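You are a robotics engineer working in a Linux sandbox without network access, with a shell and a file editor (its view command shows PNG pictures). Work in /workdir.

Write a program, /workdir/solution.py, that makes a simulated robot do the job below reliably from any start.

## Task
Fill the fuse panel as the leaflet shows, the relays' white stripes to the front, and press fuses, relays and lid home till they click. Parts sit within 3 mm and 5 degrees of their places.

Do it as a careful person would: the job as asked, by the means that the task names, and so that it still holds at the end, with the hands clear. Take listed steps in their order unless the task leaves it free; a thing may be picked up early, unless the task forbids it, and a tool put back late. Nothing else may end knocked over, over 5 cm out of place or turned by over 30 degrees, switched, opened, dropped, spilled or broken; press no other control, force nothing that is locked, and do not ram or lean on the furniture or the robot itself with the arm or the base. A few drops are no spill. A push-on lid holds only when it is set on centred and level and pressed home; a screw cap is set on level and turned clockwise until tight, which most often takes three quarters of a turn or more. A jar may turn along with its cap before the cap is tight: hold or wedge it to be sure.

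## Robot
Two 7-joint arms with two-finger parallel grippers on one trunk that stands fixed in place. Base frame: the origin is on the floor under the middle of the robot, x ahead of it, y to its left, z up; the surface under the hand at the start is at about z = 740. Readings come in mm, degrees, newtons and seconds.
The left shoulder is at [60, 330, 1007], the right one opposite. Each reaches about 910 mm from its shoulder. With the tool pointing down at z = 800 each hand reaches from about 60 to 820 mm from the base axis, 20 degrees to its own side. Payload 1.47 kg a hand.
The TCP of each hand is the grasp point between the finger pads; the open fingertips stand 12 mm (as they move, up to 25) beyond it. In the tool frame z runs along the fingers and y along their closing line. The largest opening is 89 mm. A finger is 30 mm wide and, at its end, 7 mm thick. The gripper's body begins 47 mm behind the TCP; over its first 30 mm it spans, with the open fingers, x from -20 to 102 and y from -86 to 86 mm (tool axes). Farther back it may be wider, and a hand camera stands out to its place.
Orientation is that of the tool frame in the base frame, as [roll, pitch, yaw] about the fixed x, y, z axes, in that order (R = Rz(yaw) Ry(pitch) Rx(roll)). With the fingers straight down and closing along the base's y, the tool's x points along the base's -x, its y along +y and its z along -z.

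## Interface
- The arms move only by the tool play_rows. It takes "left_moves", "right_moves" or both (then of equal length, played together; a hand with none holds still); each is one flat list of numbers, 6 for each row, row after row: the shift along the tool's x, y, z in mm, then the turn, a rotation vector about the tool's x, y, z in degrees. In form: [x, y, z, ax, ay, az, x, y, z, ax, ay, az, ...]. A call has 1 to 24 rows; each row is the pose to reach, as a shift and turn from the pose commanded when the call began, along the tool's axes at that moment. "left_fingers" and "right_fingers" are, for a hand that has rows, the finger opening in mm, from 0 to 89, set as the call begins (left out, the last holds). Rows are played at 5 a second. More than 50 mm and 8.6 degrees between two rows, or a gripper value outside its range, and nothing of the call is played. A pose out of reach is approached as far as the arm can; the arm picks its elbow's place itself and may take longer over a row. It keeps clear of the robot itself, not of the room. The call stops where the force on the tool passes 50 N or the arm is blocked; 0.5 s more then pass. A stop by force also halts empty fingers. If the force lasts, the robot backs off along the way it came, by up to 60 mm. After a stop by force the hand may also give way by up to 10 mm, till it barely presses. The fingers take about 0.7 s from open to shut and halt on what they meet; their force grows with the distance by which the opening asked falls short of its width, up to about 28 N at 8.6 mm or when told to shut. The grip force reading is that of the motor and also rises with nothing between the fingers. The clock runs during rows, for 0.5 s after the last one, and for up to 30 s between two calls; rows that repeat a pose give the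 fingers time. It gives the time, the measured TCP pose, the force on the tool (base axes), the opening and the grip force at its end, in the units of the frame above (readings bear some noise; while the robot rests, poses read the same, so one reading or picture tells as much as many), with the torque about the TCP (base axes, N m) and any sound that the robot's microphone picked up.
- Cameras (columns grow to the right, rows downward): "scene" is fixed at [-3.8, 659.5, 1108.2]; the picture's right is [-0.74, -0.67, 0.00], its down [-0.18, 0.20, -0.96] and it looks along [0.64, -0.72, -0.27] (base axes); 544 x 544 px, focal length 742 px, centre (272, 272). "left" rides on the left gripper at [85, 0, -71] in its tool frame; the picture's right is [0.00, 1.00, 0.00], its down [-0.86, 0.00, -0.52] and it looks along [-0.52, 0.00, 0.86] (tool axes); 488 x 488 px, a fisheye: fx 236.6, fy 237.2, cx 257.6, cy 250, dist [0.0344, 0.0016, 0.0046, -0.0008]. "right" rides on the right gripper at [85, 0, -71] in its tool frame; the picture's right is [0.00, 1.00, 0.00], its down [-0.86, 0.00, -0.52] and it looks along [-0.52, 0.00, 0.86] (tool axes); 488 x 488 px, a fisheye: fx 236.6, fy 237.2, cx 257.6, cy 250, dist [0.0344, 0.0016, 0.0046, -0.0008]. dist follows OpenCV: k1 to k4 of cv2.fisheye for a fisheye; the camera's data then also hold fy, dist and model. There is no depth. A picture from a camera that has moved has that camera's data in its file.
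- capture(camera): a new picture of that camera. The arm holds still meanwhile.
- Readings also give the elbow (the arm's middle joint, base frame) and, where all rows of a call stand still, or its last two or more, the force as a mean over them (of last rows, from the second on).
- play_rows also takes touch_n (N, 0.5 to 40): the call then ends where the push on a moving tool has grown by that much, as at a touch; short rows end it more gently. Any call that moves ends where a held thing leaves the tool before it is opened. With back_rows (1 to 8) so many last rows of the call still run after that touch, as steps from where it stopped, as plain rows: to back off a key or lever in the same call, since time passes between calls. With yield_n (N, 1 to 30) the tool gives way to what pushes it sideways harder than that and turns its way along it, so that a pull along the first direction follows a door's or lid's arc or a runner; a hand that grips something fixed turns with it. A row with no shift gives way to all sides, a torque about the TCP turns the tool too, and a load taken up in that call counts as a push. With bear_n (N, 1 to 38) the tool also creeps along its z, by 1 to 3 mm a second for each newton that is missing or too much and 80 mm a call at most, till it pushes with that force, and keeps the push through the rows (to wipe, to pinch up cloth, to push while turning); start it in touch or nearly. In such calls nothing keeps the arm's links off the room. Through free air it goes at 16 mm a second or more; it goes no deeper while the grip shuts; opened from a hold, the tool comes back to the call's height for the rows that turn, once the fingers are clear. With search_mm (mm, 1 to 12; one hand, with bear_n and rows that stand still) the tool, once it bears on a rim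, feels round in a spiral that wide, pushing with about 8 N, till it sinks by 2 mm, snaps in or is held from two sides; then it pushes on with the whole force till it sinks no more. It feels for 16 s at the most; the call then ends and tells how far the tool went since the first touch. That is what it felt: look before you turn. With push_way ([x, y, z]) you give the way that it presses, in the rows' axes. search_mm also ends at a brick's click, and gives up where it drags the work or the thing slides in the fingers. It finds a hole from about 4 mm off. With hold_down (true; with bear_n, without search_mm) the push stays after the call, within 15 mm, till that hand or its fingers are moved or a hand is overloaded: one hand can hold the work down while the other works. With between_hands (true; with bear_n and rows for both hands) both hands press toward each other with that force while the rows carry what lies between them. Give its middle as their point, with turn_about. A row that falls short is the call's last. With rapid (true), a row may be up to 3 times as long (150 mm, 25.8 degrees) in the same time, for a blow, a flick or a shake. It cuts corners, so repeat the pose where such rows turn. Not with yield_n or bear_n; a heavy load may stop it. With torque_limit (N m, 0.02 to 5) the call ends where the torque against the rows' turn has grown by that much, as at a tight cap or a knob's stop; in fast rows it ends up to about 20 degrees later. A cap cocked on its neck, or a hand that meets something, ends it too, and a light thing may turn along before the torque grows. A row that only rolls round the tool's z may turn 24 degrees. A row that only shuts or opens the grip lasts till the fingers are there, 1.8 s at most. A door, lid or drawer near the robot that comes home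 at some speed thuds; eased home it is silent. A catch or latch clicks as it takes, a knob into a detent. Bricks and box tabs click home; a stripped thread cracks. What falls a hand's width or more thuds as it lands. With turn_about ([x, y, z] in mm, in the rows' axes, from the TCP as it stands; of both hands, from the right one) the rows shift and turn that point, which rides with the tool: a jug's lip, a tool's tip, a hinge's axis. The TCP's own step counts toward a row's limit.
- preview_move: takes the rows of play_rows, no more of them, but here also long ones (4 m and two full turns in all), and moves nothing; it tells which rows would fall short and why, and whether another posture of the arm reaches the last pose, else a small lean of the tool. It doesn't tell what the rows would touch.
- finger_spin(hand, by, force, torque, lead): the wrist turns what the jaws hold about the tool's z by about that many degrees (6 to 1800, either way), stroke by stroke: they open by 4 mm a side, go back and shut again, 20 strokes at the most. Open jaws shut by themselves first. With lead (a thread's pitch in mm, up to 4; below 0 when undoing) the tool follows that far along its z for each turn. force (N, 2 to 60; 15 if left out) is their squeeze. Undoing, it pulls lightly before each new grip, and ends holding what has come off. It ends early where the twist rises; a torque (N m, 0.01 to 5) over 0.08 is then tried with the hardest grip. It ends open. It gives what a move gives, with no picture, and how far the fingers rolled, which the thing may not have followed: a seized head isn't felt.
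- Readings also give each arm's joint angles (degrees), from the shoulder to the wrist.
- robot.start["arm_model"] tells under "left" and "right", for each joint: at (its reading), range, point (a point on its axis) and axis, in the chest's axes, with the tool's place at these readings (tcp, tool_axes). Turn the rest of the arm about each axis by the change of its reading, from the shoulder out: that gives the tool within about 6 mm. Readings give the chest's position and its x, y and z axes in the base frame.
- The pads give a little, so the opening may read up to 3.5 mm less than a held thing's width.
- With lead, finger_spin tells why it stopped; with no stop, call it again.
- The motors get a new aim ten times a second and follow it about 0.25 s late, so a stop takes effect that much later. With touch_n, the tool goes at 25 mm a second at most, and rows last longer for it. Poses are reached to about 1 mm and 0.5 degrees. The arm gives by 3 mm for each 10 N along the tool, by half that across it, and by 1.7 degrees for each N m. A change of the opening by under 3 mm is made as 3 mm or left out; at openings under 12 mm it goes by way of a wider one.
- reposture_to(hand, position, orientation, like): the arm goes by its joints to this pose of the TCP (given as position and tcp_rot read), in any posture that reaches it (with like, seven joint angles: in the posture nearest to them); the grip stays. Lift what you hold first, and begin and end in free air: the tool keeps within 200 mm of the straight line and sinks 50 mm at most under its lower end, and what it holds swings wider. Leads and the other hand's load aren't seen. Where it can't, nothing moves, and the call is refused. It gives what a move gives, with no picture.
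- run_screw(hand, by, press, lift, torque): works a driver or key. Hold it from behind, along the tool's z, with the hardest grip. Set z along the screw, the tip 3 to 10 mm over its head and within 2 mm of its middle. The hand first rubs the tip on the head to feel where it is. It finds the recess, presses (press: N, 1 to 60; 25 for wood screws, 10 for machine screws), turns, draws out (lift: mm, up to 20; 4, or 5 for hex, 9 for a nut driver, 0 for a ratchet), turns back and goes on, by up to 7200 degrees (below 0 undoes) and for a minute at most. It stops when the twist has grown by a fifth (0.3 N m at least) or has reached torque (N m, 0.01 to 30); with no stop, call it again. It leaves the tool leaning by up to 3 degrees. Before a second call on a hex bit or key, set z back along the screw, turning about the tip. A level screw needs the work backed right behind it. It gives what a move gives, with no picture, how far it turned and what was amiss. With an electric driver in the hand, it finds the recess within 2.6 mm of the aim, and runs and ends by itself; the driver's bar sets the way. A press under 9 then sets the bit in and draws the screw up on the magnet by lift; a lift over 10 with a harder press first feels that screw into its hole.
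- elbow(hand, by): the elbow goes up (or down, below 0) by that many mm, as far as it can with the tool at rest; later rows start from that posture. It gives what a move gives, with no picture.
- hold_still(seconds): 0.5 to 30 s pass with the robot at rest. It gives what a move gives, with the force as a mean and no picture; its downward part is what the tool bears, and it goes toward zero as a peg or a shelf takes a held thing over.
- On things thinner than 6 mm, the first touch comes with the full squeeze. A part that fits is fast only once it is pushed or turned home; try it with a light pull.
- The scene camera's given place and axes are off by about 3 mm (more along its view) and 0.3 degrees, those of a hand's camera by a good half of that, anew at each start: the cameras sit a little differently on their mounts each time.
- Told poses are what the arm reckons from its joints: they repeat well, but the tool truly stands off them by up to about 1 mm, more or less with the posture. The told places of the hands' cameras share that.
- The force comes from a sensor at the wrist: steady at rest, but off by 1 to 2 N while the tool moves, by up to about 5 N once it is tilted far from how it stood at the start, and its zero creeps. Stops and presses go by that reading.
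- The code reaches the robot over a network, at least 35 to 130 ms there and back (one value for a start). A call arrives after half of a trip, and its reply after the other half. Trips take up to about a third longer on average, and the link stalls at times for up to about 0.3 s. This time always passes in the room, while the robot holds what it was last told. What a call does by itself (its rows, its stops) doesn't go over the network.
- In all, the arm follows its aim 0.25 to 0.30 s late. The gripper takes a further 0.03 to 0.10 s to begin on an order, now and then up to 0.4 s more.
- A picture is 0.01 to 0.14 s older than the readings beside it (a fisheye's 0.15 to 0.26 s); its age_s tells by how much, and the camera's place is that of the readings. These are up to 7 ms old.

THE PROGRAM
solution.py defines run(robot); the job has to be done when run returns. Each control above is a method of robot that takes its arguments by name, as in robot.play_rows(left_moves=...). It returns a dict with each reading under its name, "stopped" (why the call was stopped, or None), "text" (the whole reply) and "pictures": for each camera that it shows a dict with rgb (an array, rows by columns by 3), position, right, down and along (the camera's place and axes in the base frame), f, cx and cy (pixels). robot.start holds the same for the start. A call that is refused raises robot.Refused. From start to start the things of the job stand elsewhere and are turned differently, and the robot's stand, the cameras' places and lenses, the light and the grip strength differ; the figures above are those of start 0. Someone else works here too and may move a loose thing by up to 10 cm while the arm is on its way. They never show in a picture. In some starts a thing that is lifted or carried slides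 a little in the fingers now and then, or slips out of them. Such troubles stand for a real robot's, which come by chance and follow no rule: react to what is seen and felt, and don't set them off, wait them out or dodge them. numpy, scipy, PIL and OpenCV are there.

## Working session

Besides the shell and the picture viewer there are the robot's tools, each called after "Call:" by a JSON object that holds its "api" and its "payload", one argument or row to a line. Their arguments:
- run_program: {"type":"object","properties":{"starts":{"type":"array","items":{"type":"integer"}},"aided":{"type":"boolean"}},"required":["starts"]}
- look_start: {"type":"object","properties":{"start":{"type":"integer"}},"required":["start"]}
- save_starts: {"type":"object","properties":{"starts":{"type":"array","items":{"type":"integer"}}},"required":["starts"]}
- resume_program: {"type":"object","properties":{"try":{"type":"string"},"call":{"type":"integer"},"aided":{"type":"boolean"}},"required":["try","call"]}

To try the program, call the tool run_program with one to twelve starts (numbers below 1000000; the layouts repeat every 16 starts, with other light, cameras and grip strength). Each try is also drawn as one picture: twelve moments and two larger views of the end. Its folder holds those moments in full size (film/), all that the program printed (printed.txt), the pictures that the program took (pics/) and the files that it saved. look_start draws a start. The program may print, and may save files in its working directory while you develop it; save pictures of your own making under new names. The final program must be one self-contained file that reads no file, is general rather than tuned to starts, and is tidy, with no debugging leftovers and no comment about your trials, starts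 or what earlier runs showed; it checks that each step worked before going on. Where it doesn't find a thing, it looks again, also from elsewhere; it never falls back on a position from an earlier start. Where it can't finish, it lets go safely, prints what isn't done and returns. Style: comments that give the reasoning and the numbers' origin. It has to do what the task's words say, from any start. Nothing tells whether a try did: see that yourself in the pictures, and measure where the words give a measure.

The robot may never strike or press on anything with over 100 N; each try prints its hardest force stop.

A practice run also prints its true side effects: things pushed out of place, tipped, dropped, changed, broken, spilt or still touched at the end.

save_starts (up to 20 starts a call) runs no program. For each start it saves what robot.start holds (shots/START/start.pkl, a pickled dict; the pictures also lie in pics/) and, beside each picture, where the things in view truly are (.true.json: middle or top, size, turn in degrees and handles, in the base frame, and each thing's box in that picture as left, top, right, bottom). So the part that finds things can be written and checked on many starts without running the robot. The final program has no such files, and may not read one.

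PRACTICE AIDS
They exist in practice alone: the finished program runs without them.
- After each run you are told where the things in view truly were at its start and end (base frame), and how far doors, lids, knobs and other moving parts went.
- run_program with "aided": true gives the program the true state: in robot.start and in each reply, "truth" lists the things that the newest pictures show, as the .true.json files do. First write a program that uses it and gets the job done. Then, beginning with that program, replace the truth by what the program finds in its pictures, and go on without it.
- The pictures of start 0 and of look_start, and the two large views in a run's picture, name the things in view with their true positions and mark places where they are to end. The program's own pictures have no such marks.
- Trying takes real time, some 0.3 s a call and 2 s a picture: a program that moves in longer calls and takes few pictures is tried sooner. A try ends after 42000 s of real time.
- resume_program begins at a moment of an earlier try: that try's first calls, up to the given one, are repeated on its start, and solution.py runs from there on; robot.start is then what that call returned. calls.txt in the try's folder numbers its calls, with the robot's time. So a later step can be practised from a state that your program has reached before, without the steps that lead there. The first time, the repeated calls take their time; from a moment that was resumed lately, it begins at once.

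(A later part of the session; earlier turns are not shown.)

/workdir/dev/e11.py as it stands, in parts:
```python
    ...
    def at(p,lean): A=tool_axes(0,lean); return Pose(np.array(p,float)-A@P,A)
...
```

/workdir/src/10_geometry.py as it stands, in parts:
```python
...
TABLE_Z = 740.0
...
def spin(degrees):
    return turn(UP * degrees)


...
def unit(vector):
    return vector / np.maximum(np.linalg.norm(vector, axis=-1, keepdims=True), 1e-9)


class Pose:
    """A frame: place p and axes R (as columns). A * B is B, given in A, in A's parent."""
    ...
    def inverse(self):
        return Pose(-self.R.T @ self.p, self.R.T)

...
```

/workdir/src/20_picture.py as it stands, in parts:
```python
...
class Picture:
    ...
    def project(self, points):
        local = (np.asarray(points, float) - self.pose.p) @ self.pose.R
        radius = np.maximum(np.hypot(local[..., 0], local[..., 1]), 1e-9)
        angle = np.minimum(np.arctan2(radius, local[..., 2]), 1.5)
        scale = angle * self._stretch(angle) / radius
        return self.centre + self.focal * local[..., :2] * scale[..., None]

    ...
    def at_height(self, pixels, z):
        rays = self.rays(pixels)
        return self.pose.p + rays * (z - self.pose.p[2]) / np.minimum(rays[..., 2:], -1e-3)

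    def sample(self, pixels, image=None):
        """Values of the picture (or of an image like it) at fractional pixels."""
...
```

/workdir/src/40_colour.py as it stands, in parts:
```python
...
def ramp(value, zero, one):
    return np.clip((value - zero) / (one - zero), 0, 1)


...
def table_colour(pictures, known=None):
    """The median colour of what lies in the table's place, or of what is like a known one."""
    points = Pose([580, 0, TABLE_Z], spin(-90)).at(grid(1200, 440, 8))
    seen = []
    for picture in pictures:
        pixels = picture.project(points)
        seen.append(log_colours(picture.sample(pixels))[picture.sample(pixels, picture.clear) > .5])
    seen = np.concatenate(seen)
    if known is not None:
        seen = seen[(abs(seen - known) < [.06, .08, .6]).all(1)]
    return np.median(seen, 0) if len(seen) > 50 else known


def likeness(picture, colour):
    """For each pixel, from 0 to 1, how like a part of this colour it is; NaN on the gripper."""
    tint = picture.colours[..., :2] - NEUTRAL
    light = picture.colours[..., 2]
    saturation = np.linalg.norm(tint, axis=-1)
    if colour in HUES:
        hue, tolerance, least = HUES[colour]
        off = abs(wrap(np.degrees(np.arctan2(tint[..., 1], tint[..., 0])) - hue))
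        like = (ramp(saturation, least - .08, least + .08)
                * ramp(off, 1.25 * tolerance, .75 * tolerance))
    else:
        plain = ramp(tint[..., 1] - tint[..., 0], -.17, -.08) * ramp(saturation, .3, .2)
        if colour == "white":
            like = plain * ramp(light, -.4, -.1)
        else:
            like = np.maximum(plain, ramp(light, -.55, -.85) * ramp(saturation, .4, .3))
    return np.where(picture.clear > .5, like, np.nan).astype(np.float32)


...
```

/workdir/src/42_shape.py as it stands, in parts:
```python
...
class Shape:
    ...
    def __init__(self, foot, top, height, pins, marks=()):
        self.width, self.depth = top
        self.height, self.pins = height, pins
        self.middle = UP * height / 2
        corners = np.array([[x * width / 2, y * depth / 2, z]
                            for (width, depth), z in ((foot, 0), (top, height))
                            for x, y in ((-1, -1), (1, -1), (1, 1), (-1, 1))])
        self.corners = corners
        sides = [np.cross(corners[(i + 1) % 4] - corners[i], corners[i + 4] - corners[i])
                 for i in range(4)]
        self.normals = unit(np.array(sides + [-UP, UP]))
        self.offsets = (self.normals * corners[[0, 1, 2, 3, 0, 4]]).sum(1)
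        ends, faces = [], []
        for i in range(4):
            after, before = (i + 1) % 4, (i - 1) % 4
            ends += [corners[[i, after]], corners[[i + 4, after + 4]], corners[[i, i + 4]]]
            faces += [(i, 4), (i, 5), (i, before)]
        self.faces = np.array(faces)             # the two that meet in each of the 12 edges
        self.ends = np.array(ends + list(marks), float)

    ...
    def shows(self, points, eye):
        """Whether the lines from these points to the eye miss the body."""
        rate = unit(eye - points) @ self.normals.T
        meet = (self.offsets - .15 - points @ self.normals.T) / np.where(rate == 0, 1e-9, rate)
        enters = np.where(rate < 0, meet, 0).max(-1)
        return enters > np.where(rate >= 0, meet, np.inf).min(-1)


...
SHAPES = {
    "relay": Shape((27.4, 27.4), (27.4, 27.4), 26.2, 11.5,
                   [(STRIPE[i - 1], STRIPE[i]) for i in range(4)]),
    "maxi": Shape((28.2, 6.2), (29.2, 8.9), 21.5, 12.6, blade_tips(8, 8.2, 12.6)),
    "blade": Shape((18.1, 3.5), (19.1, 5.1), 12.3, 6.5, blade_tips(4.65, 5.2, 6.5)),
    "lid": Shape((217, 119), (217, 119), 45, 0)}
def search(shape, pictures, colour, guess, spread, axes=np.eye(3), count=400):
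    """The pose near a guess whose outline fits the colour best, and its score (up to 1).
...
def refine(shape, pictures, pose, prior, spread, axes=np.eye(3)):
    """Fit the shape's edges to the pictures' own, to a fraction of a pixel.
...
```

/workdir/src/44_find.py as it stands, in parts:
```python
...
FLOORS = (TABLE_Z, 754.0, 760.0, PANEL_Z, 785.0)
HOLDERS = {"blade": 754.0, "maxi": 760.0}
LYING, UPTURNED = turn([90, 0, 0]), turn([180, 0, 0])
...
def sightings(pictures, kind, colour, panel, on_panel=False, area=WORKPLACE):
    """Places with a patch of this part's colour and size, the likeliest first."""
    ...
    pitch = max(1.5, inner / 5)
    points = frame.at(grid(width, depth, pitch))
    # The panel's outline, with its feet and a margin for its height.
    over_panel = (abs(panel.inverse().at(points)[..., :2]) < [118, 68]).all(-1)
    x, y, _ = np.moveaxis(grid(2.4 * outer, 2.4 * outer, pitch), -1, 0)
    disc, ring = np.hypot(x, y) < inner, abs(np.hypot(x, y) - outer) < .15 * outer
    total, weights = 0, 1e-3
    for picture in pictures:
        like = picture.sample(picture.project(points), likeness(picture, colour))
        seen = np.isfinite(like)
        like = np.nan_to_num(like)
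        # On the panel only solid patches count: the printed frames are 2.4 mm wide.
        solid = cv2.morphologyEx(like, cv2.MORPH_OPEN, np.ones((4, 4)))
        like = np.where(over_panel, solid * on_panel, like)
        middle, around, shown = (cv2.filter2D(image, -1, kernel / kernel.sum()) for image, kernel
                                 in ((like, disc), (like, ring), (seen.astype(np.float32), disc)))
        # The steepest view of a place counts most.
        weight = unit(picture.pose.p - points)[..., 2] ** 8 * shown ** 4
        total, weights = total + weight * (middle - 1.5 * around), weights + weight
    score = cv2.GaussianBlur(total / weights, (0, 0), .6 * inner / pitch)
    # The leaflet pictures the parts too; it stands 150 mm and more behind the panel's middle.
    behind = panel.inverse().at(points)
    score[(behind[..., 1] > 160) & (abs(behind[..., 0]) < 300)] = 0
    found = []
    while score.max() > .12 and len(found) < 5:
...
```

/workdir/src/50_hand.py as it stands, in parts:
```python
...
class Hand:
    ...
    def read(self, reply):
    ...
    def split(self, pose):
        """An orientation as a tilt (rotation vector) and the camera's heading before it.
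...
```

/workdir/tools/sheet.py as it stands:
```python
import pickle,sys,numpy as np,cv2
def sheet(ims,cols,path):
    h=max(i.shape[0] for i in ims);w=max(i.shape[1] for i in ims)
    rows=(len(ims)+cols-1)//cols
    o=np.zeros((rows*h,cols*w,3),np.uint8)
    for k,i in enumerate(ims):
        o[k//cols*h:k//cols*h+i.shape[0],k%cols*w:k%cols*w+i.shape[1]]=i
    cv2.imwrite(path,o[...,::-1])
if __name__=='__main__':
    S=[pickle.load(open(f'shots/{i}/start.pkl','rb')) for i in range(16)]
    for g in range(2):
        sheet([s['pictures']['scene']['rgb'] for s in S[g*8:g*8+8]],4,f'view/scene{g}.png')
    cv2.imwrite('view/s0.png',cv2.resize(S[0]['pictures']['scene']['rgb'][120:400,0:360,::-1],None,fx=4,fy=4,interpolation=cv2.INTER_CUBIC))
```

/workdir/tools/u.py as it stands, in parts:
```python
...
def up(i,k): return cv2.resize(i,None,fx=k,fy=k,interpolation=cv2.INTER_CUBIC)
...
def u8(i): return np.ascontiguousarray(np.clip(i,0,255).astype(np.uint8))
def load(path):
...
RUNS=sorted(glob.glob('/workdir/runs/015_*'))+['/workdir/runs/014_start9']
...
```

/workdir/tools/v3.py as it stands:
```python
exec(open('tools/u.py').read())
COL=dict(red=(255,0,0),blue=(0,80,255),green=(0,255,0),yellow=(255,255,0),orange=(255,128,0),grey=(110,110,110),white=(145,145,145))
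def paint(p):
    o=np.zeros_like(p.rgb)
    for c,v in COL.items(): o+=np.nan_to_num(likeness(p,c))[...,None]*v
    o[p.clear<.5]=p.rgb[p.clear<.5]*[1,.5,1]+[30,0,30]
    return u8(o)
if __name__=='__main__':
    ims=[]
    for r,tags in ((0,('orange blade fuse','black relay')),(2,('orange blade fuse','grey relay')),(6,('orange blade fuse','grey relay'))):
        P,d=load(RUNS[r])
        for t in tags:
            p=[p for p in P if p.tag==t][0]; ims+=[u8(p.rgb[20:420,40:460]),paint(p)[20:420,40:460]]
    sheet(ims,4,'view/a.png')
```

```bash
cd /workdir; python3 - <<'E'
s=open('src/44_find.py').read()
s=s.replace('''        like = picture.sample(picture.project(points), likeness(picture, colour))
        seen = np.isfinite(like)
        like = np.nan_to_num(like)
        # On the panel only solid patches count: the printed frames are 2.4 mm wide.
        solid = cv2.morphologyEx(like, cv2.MORPH_OPEN, np.ones((4, 4)))
        like = np.where(over_panel, solid * on_panel, like)
        middle, around, shown = (cv2.filter2D(image, -1, kernel / kernel.sum()) for image, kernel
                                 in ((like, disc), (like, ring), (seen.astype(np.float32), disc)))
''','''        pixels = picture.project(points)
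        shown = picture.sample(pixels, picture.clear)
        like = np.nan_to_num(picture.sample(pixels, likeness(picture, colour)))
        # White in the midst of grey or black is only lettering.
        near = np.nan_to_num(picture.sample(pixels, likeness(picture, "grey"))) if colour == "white" else like
        # On the panel only solid patches count: the printed frames are 2.4 mm wide.
        solid = on_panel * cv2.morphologyEx(like, cv2.MORPH_OPEN, np.ones((4, 4)))
        middle, around, shown = (cv2.filter2D(image, -1, kernel / kernel.sum()) for image, kernel
                                 in ((np.where(over_panel, solid, like), disc),
                                     (np.where(over_panel, solid, near), ring), (shown, disc)))
''')
s=s.replace("SC=[]\n",'''SC=[]


def face_colours(shape, pose, pictures):
    """Which colour a part in this pose has, judged on the faces that show."""
    votes, shade = dict.fromkeys([*HUES, "white", "grey"], 0), []
    normals = shape.normals @ pose.R.T
    for picture in pictures:
        points = pose.at(shape.patches)
        slant = np.einsum("fpk,fk->fp", unit(picture.pose.p - points), normals)
        pixels = picture.project(points)
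        for colour in votes:
            votes[colour] += np.nansum(picture.sample(pixels, likeness(picture, colour)) * ramp(slant, .1, 1))
        upright = (abs(normals[:, 2:]) < .5) & (slant > .15) & (picture.sample(pixels, picture.clear) > .5)
        shade += list(picture.sample(pixels, picture.colours)[upright][:, 2])
    hue = max(HUES, key=votes.get)
    if votes[hue] > .4 * votes["grey"]:
        return hue
    if shape is SHAPES["blade"]:
        return "white" if votes["white"] > .4 * votes["grey"] else "black"
    # Tops may glare, but the sides of grey plastic are at -0.4 and those of black at -1.15.
    DBG.append(np.median(shade) if shade else 0)
    return "grey" if shade and np.median(shade) > -.78 else "black"
DBG=[]


def stripe_contrast(pose, pictures):
    """How much brighter a relay is all along its stripe's place than on either side of it."""
    lines = [[(x, y, 26.2) for x in (-9, -5, -2, 2, 5, 9)] for y in (-10, -12.9, -7.1)]
    contrasts = [0]
    for picture in pictures:
        if unit(picture.pose.p - pose.at(lines[0][0])) @ pose.R[:, 2] > .3:
            stripe, *beside = picture.sample(picture.project(pose.at(lines)), picture.colours)[..., 2]
            contrasts.append((stripe - np.mean(beside, 0)).min())
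    return max(contrasts)


def pins_shown(shape, pose, pictures):
    """How much bare metal shows where the pins would be in this pose."""
    points = np.array([(x * shape.width, y * shape.depth, -z * shape.pins) for x in (-.3, -.15, .15, .3)
                       for y in (-.25, 0, .25) for z in (.35, .55, .75)])
    total = 0
    for picture in pictures:
        metal = picture.sample(picture.project(pose.at(points)),
                               likeness(picture, "white") + .5 * likeness(picture, "grey"))
        total += np.nansum(metal * shape.shows(points, pose.inverse().at(picture.pose.p)))
    return total / len(points) / len(pictures)


def examine(pictures, kind, colour, spot):
    """The pose of the part that the first picture shows at a spot; None if it is no such part."""
    shape = SHAPES[kind]
    if kind == "lid":
        rests = [(np.eye(3), TABLE_Z + shape.height / 2)]
    elif kind == "relay":                        # its body is as good as a cube
        rests = [(np.eye(3), floor + up) for floor in FLOORS[::3] for up in (13.7, 24.6)]
    else:
        rests = [(np.eye(3), HOLDERS[kind] + shape.height / 2)]
        rests += [(LYING, floor + shape.depth / 2) for floor in FLOORS]
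    fits, pixel = [], pictures[0].project(spot)
    vague = {"lid": (25, 25, 1, 0, 0, 50), "relay": (5, 5, 3, 0, 0, 30)}.get(kind, (3, 3, 1.5, 0, 0, 55))
    for axes, height in rests:
        axes = spin(-90) @ axes
        guess = Pose(pictures[0].at_height(pixel, height) - axes @ shape.middle, axes)
        fits.append(search(shape, pictures, colour, guess, vague, count=700))
    pose, score = max(fits, key=lambda fit: fit[1])
    DBG.append([round(f[1],2) for f in fits])
    if score < .25:
        return None
    pose = refine(shape, pictures, pose, pose, (1, 1, 1, 0, 0, 3))
    if face_colours(shape, pose, pictures) != colour:
        return None

    def turned(axes):
        return Pose(pose.at(shape.middle) - axes @ shape.middle, axes)

    if kind == "relay":
        sides = [spin(angle) @ pose.R for angle in (0, 90, 180, 270)]
        upright = max(map(turned, sides), key=lambda tried: stripe_contrast(tried, pictures))
        DBG.append(np.array([stripe_contrast(turned(a), pictures) for a in sides]))
        if stripe_contrast(upright, pictures) > .07:
            return upright
        options = [axes @ LYING for axes in sides] + [pose.R @ UPTURNED]
    else:
        options = [pose.R] if pose.R[2, 2] > .5 else [pose.R, spin(180) @ pose.R]
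    DBG.append(np.array([pins_shown(shape, turned(a), pictures) for a in options]))
    return max(map(turned, options), key=lambda tried: pins_shown(shape, tried, pictures))
''')
open('src/44_find.py','w').write(s)
s=open('src/42_shape.py').read()
s=s.replace("        self.corners = corners\n",'''        self.corners = corners
        # Points on each face, off its middle and its rim, where no lettering is.
        quads = corners[[[i, (i + 1) % 4, (i + 1) % 4 + 4, i + 4] for i in range(4)] + [[0, 1, 2, 3], [4, 5, 6, 7]]]
        self.patches = .6 * quads + .4 * quads.mean(1, keepdims=True)
''')
open('src/42_shape.py','w').write(s)
E
cat > tools/v7.py <<'E'
exec(open('tools/u.py').read())
import time
for r in RUNS:
    P,d=load(r); panel=Pose(*d['panel']['right'])
    for t in d['T']:
        n=t['name']
        if 'relay' not in n and 'lid' not in n: continue
        kind=n.split()[1]; colour=n.split()[0] if kind=='relay' else 'black'
        ps=[p for p in P if p.tag==n][:2]
        if not ps: continue
        t0=time.time(); DBG.clear()
        f=sightings(ps[:1],kind,colour,panel,area=(Pose([*t['centre'][:2],0],spin(-90)),*((140,140) if kind=='relay' else (500,500))))
        if not f: print(r[-7:],n,'none'); continue
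        q=examine(ps,kind,colour,f[0])
        sh=SHAPES[kind]
        print(r[-7:],n[:5],t['yaw'],t['tilt'],'|',q and (np.round(q.at([0,0,(sh.height-sh.pins)/2])-t['centre'],1),round(q.yaw),q.R[:,2].round(1)),*[np.round(x,2) for x in DBG])
E
python3 tools/v7.py | sed 's/array//g'
```

```text
_start0 grey  -98.0 0 | (([-0.6, -0.3, -0.6]), -99, ([-0.,  0.,  1.])) [0.62 0.62 0.23 0.17] -0.47 [0.43 0.   0.06 0.  ]
_start0 black 116.0 90 | (([ 1. , -5.3, -5. ]), -154, ([-0.,  0.,  1.])) [0.53 0.53 0.15 0.15] -0.97 [0.   0.03 0.16 0.17]
_start0 green -120.0 0 | (([ 0.1, -0.7,  1.3]), -120, ([-0., -0.,  1.])) [0.88 0.9  0.19 0.17] [0.   0.07 0.   0.46]
_start0 panel -92.0 0 | (([-0.7, -0.1, -8.8]), -92, ([ 0., -0.,  1.])) [0.7] 0 [0.]
_start1 grey  -123.0 0 | None [0.36 0.52 0.15 0.12] -1.06
_start1 black -117.0 0 | None [0.32 0.43 0.2  0.15] -0.33
_start1 green -92.0 90 | (([ 1.3,  6. , -4. ]), 87, ([-0., -0.,  1.])) [0.67 0.67 0.18 0.17] [0.02 0.   0.09 0.05]
start10 grey  135.0 90 | (([ 3. , -1.6, -5. ]), -135, ([-0., -0.,  1.])) [0.62 0.44 0.2  0.12] -0.36 [0.13 0.01 0.02 0.08]
start10 black -85.0 0 | (([1. , 1.1, 1. ]), -86, ([0., 0., 1.])) [0.79 0.8  0.18 0.14] -1.05 [0.98 0.   0.08 0.07]
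start10 green -74.0 0 | (([ 0.6,  0.7, -0.2]), -73, ([-0.,  0.,  1.])) [0.91 0.91 0.21 0.25] [0.56 0.   0.05 0.  ]
start10 panel -77.0 0 | (([ 0.5,  0.7, -9.8]), -77, ([ 0., -0.,  1.])) [0.68] 0 [0.]
start12 grey  -85.0 0 | (([-0.5, -0.8, -2.3]), -85, ([-0., -0.,  1.])) [0.23 0.27 0.19 0.11] -0.56 [0.37 0.   0.04 0.  ]
start12 black -56.0 0 | (([1.1, 0.6, 1.6]), -55, ([0., 0., 1.])) [0.6  0.6  0.22 0.17] -1.0 [0.9  0.   0.05 0.07]
start12 green -105.0 0 | (([0.2, 0.2, 0.3]), -106, ([0., 0., 1.])) [0.93 0.94 0.24 0.23] [0.57 0.   0.06 0.  ]
start13 grey  -71.0 0 | (([-1.9, -2.4, -3.2]), -70, ([-0., -0.,  1.])) [0.23 0.27 0.17 0.14] -0.51 [0.31 0.07 0.05 0.  ]
start13 black -118.0 0 | (([-0.1, -1.2, -0.2]), -119, ([ 0., -0.,  1.])) [0.7  0.7  0.22 0.16] -1.11 [0.71 0.   0.15 0.1 ]
start13 green -115.0 90 | (([ 1. ,  3.4, -6.5]), 154, ([-0.,  0.,  1.])) [0.71 0.69 0.15 0.18] [0.07 0.06 0.05 0.19]
start14 grey  -85.0 0 | (([-0.6,  0.9,  0.2]), -87, ([0., 0., 1.])) [0.71 0.71 0.21 0.19] -0.41 [0.41 0.   0.06 0.  ]
start14 black -85.0 0 | (([-0. ,  0.6,  0.8]), -86, ([ 0., -0.,  1.])) [0.59 0.61 0.15 0.11] -1.06 [0.94 0.   0.1  0.04]
start14 green 161.0 90 | (([ 3.7, -0.3, -4.8]), 160, ([ 0., -0.,  1.])) [0.8  0.79 0.22 0.17] [0.   0.01 0.03 0.15]
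start14 panel -104.0 0 | (([-0.1,  0.1, -8.4]), -104, ([ 0., -0.,  1.])) [0.75] 0 [0.]
_start2 grey  -123.0 0 | (([ 0.1, -2.3, -0.9]), -125, ([0., 0., 1.])) [0.76 0.77 0.15 0.15] -0.51 [0.42 0.   0.06 0.  ]
_start2 black -87.0 90 | (([-1. ,  3.9, -6.5]), -175, ([0., 0., 1.])) [0.59 0.54 0.14 0.14] -0.84 [0.02 0.11 0.05 0.18]
_start2 green -125.0 0 | (([ 81.6, -48.3, -11. ]), -120, ([-0.,  0.,  1.])) [0.79 0.74 0.21 0.23] [0.15 0.   0.01 0.08]
_start2 panel -98.0 0 | (([ 0.1, -1.6, -9. ]), -98, ([ 0., -0.,  1.])) [0.69] 0 [0.]
_start2 green -123.0 90 | (([-6.6,  1.7, -5.9]), -121, ([-0.,  0.,  1.])) [0.77 0.77 0.22 0.23] [0.16 0.01 0.01 0.06]
_start4 grey  -61.0 0 | (([1.3, 0. , 0.1]), -62, ([-0.,  0.,  1.])) [0.74 0.76 0.19 0.17] -0.31 [0.36 0.   0.1  0.  ]
_start4 black -125.0 0 | (([ 1.1, -0.4,  0.6]), -124, ([-0., -0.,  1.])) [0.69 0.71 0.17 0.17] -1.2 [0.83 0.   0.15 0.19]
_start4 green 146.0 90 | (([ 5.6, -2.3, -3.7]), -123, ([-0.,  0.,  1.])) [0.7  0.71 0.24 0.17] [0.13 0.03 0.11 0.07]
_start4 panel -81.0 0 | (([ 1.6, -0.9, -9.5]), -81, ([-0.,  0.,  1.])) [0.73] 0 [0.]
_start5 grey  -85.0 0 | (([-0. ,  0.1, -0.5]), -84, ([ 0., -0.,  1.])) [0.56 0.57 0.16 0.16] -0.3 [0.4  0.   0.07 0.  ]
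_start5 black -148.0 90 | (([ 5.2,  2.7, -4.1]), -59, ([-0., -0.,  1.])) [0.51 0.5  0.15 0.22] -0.83 [0.12 0.03 0.04 0.02]
_start5 green -89.0 0 | (([ 0.8, -0.3,  0.3]), -89, ([ 0., -0.,  1.])) [0.8  0.81 0.2  0.21] [0.54 0.   0.15 0.  ]
_start5 grey  -85.0 1 | (([ 0.9,  0. , -0.8]), -84, ([-0., -0.,  1.])) [0.55 0.57 0.16 0.16] -0.3 [0.4  0.   0.06 0.  ]
_start7 grey  -121.0 0 | (([-1.1, -0.1, -0.5]), -122, ([0., 0., 1.])) [0.63 0.72 0.21 0.15] -0.48 [0.37 0.   0.06 0.  ]
_start7 black -116.0 90 | (([ 1.1,  4.8, -5.8]), 64, ([0., 0., 1.])) [0.58 0.57 0.19 0.13] -1.01 [0.   0.18 0.32 0.24]
_start7 green -79.0 0 | (([-0.6, -0.7, -0.2]), -79, ([-0.,  0.,  1.])) [0.69 0.85 0.22 0.25] [0.55 0.   0.12 0.  ]
_start7 panel -98.0 0 | (([-0.9,  0.2, -9.2]), -98, ([ 0., -0.,  1.])) [0.69] 0 [0.]
_start9 grey  27.0 90 | (([-4.2, -2.5,  6. ]), -63, ([-0.,  0., -1.])) [0.58 0.57 0.15 0.15] -0.49 [0.05 0.04 0.06 0.03] [1.03 0.03 0.03 0.29 1.45]
_start9 black -123.0 90 | None [0.56 0.51 0.17 0.11] -0.74
_start9 green 85.0 90 | (([ 0.7, -5.9, -3.8]), 83, ([ 0., -0.,  1.])) [0.74 0.71 0.17 0.15] [0.01 0.04 0.08 0.04]
_start9 panel -106.0 0 | (([ 0.1,  0.2, -9.5]), -106, ([ 0., -0.,  1.])) [0.78] 0 [0.]
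```

```bash
cd /workdir; cat > tools/v8.py <<'E'
exec(open('tools/v3.py').read().split("if __name__")[0])
ims=[]
for r,n in ((3,'grey relay'),(4,'grey relay'),(10,'black relay'),(8,'black relay')):
    P,d=load(RUNS[r]); t=[t for t in d['T'] if t['name']==n][0]
    for p in [p for p in P if p.tag==n][:2]:
        c=p.project(t['centre']).round().astype(int); s=np.s_[c[1]-50:c[1]+50,c[0]-50:c[0]+50]
        tint=p.colours[...,1]-p.colours[...,0]-.21
        ims+=[up(u8(p.rgb[s]),2.7),up(paint(p)[s],2.7),up(u8(np.dstack([(tint[s]+.3)*600]*3)),2.7)]
        print(r,np.median(tint[s]),np.percentile(tint[s],97), table_colour([p for p in P if p.tag=='survey' and p.hand==p.hand]))
sheet(ims,6,'view/a.png')
E
python3 tools/v8.py
```

```text
3 -0.20589991 0.037266556 [ 0.15 -0.23  5.  ]
3 -0.0772645 -0.015580307 [ 0.15 -0.23  5.  ]
4 -0.21227808 0.030564815 [ 0.14 -0.2   5.09]
4 -0.03600855 0.17139487 [ 0.14 -0.2   5.09]
10 -0.20586152 0.032010756 [ 0.11 -0.21  4.86]
10 -0.20453067 0.03532753 [ 0.11 -0.21  4.86]
8 -0.1921403 0.029153232 [ 0.19 -0.25  4.87]
8 -0.20697756 0.028567811 [ 0.19 -0.25  4.87]
```

View /workdir/view/a.png

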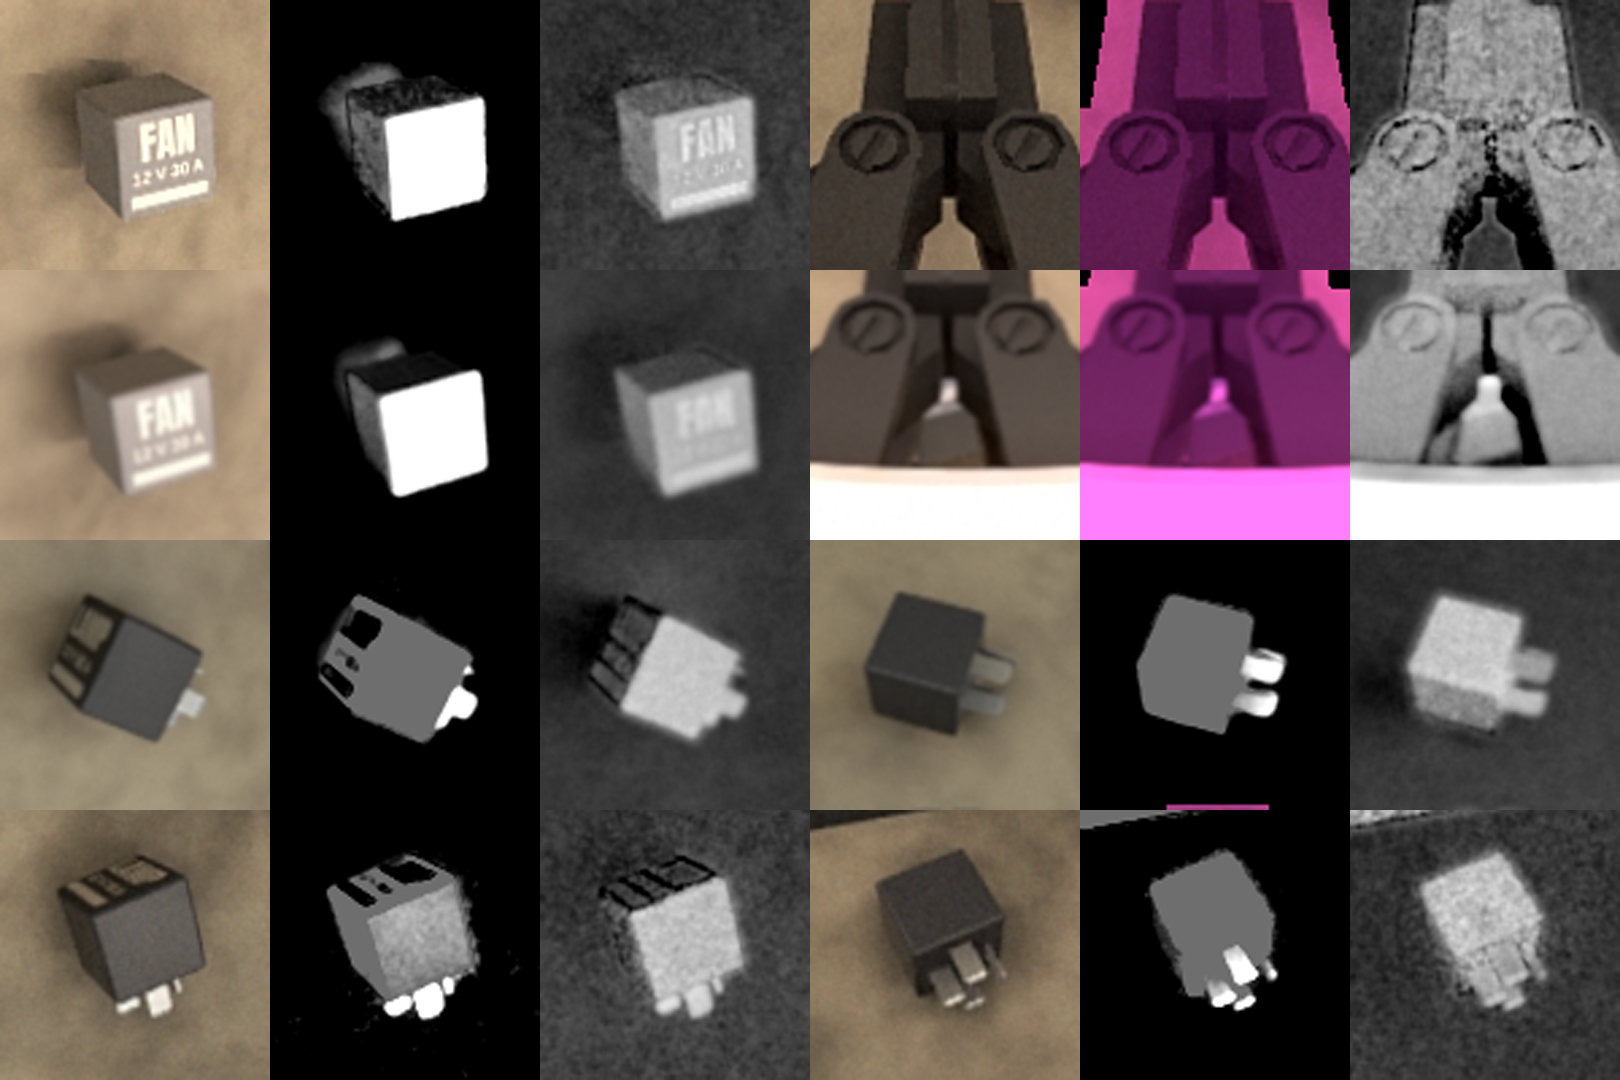

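```bash
cd /workdir; python3 - <<'E'
s=open('src/40_colour.py').read()
a=s.index("    else:\n        plain"); b=s.index("    return np.where(picture.clear")
s=s[:a]+'''    else:
        # The table's coolness is -0.21, its shadows' less; a grey side's -0.15, a top's 0.
        coolness, plain = tint[..., 1] - tint[..., 0], ramp(saturation, .32, .22)
        if colour == "white":
            like = plain * ramp(coolness, -.18, -.1) * ramp(light, -.4, -.1)
        else:
            like = plain * np.maximum(ramp(coolness, -.2, -.12), ramp(light, -.7, -1))
'''+s[b:]
open('src/40_colour.py','w').write(s)
s=open('src/44_find.py').read()
s=s.replace('''            stripe, *beside = picture.sample(picture.project(pose.at(lines)), picture.colours)[..., 2]
            contrasts.append((stripe - np.mean(beside, 0)).min())''','''            stripe, *beside = picture.sample(picture.project(pose.at(lines)), picture.colours)[..., 2]
            contrasts.append(stripe.min() - np.mean(beside, 1).max())''')
s=s.replace("if stripe_contrast(upright, pictures) > .07:","if stripe_contrast(upright, pictures) > .1:")
s=s.replace('''        options = [axes @ LYING for axes in sides] + [pose.R @ UPTURNED]
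''','''        options = [axes @ LYING for axes in sides]
''')
s=s.replace("    DBG.append(np.median(shade) if shade else 0)\n","    DBG.append(np.percentile(shade,[25,50]) if shade else 0)\n")
open('src/44_find.py','w').write(s)
s=open('tools/v7.py').read()
s=s.replace("ps=[p for p in P if p.tag==n][:2]","ps=[p for p in P if p.tag==n and p.project(t['centre'])[1]<270][:2]").replace("(140,140)","(100,100)")
open('tools/v7.py','w').write(s)
E
python3 tools/v7.py | sed 's/array//g; s/  */ /g' | grep -v panel
```

```text
_start0 grey -98.0 0 | (([-0.6, -0.3, -0.6]), -99, ([-0., 0., 1.])) [0.54 0.57 0.19 0.19] [-0.52 -0.47] [0.4 0. 0. 0. ]
_start0 black 116.0 90 | (([-1.5, -0.2, 0.8]), 26, ([ 0.4, -0.9, -0. ])) [0.44 0.4 0.14 0.13] [-1.08 -0.97] [0 0 0 0] [0.17 0.98 0.1 0.09]
_start0 green -120.0 0 | (([ 0.1, -0.7, 1.3]), -120, ([-0., -0., 1.])) [0.88 0.9 0.19 0.17] [0. 0. 0. 0.41]
_start1 grey -123.0 0 | (([0.9, 0.3, 0.4]), -123, ([-0., -0., 1.])) [0.6 0.67 0.21 0.16] [-0.43 -0.28] [0.42 0. 0. 0. ]
_start1 black -117.0 0 | (([ 0.7, 0.1, -0.2]), -117, ([ 0., -0., 1.])) [0.52 0.53 0.17 0.16] [-1.25 -1.2 ] [1. 0. 0. 0.]
_start1 green -92.0 90 | (([1.1, 0.2, 1.7]), 177, ([ 0., 1., -0.])) [0.67 0.67 0.18 0.17] [0 0 0 0] [0.03 0.15 0.18 0.46]
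start10 grey 135.0 90 | (([-1. , 2.6, 0.7]), 44, ([ 0.7, -0.7, 0. ])) [0.62 0.61 0.18 0.11] [-0.45 -0.36] [0. 0. 0. 0.] [0.44 0.17 0.9 0.18]
start10 black -85.0 0 | (([1. , 1.1, 1.1]), -86, ([0., 0., 1.])) [0.66 0.66 0.16 0.14] [-1.08 -1.05] [1.1 0. 0. 0. ]
start10 green -74.0 0 | (([ 0.6, 0.7, -0.2]), -73, ([-0., 0., 1.])) [0.91 0.91 0.21 0.25] [0.56 0. 0. 0. ]
start12 grey -85.0 0 | (([ 0.2, 0. , -0.7]), -85, ([-0., -0., 1.])) [0.58 0.63 0.18 0.16] [-0.57 -0.54] [0.36 0. 0. 0. ]
start12 black -56.0 0 | (([1.1, 0.7, 1.9]), -55, ([0., 0., 1.])) [0.47 0.47 0.18 0.12] [-1.35 -1.01] [1.03 0. 0. 0. ]
start12 green -105.0 0 | (([0.2, 0.2, 0.3]), -106, ([0., 0., 1.])) [0.93 0.94 0.24 0.23] [0.53 0. 0. 0. ]
start13 grey -71.0 0 | (([-1. , -1. , -0.7]), -70, ([ 0., -0., 1.])) [0.53 0.57 0.19 0.17] [-0.66 -0.58] [0.27 0. 0. 0. ]
start13 black -118.0 0 | (([-0.1, -1.2, -0.2]), -119, ([ 0., -0., 1.])) [0.64 0.65 0.18 0.17] [-1.22 -1.11] [0.72 0. 0. 0. ]
start13 green -115.0 90 | (([-1.6, -1.7, -0.8]), 154, ([ 0.4, 0.9, -0. ])) [0.71 0.69 0.15 0.18] [0. 0. 0. 0.] [0.12 0.21 0.04 0.55]
start14 grey -85.0 0 | (([-0.6, 0.9, 0.2]), -87, ([0., 0., 1.])) [0.69 0.7 0.22 0.17] [-0.58 -0.41] [0.43 0. 0. 0. ]
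start14 black -85.0 0 | (([-0. , 0.6, 0.8]), -86, ([ 0., -0., 1.])) [0.42 0.47 0.18 0.11] [-1.11 -1.06] [0.97 0. 0. 0. ]
start14 green 161.0 90 | (([-1.7, 1.6, 0.9]), 70, ([ 0.9, -0.3, 0. ])) [0.8 0.79 0.22 0.17] [0. 0. 0. 0.] [0.09 0.05 0.66 0.1 ]
_start2 grey -123.0 0 | (([ 0.2, -2.3, -0.8]), -125, ([0., 0., 1.])) [0.48 0.64 0.18 0.16] [-0.53 -0.51] [0.43 0. 0. 0. ]
_start2 black -87.0 90 | (([-0.4, -1.8, -0.7]), -176, ([-0.1, 1. , -0. ])) [0.44 0.41 0.13 0.12] [-1.22 -0.84] [0 0 0 0] [0.12 0.02 0.08 0.82]
_start2 green relay none
_start2 green -123.0 90 | (([-1.7, -1.2, -0.1]), -121, ([-0.9, 0.5, -0. ])) [0.77 0.77 0.22 0.23] [0 0 0 0] [0.22 0.03 0.11 0.06]
_start4 grey -61.0 0 | (([1.6, 0.3, 1.1]), -62, ([0., 0., 1.])) [0.57 0.59 0.19 0.17] [-0.54 -0.31] [0.35 0. 0. 0. ]
_start4 black -125.0 0 | (([ 1.1, -0.4, 0.7]), -124, ([-0., -0., 1.])) [0.57 0.64 0.15 0.14] [-1.21 -1.2 ] [0.74 0. 0. 0. ]
_start4 green 146.0 90 | (([0.8, 0.9, 2.1]), 57, ([ 0.8, -0.5, -0. ])) [0.7 0.71 0.24 0.17] [0 0 0 0] [0.07 0.05 1.01 0.1 ]
_start5 grey -85.0 0 | (([0.2, 0.2, 0. ]), -83, ([0., 0., 1.])) [0.48 0.52 0.15 0.16] [-0.41 -0.3 ] [0.38 0. 0. 0. ]
_start5 black -148.0 90 | (([-0. , -0.2, 2.4]), 121, ([0.9, 0.5, 0. ])) [0.39 0.4 0.14 0.19] [-0.96 -0.9 ] [0.01 0. 0. 0. ] [0.06 0.05 0.61 0.15]
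_start5 green -89.0 0 | (([ 0.8, -0.3, 0.3]), -89, ([ 0., -0., 1.])) [0.8 0.81 0.2 0.21] [0.48 0. 0. 0. ]
_start5 grey -85.0 1 | (([1.4, 0.3, 0.4]), -83, ([0., 0., 1.])) [0.48 0.51 0.16 0.16] [-0.41 -0.3 ] [0.38 0. 0. 0. ]
_start7 grey -121.0 0 | (([-1.1, -0.1, -0.5]), -122, ([0., 0., 1.])) [0.67 0.68 0.21 0.19] [-0.51 -0.48] [0.39 0. 0. 0. ]
_start7 black -116.0 90 | (([-1.7, -0.9, 1.1]), 154, ([0.4, 0.9, 0. ])) [0.49 0.47 0.16 0.11] [-1.05 -1.01] [0 0 0 0] [0.05 0.09 0.12 0.48]
_start7 green -79.0 0 | (([-0.6, -0.7, -0.2]), -79, ([-0., 0., 1.])) [0.69 0.85 0.22 0.25] [0.53 0. 0. 0. ]
_start9 grey 27.0 90 | (([0.9, 0.1, 0.4]), -63, ([-0.9, -0.4, 0. ])) [0.49 0.42 0.19 0.13] [-0.66 -0.49] [0 0 0 0] [1.05 0.05 0.1 0.34]
_start9 black -123.0 90 | None [0.53 0.49 0.11 0.11] [-1. -0.74]
_start9 green 85.0 90 | (([ 1.4, -0.2, 2. ]), -7, ([-0.1, -1. , -0. ])) [0.74 0.71 0.17 0.15] [0 0 0 0] [0.07 0.85 0.1 0.03]
```

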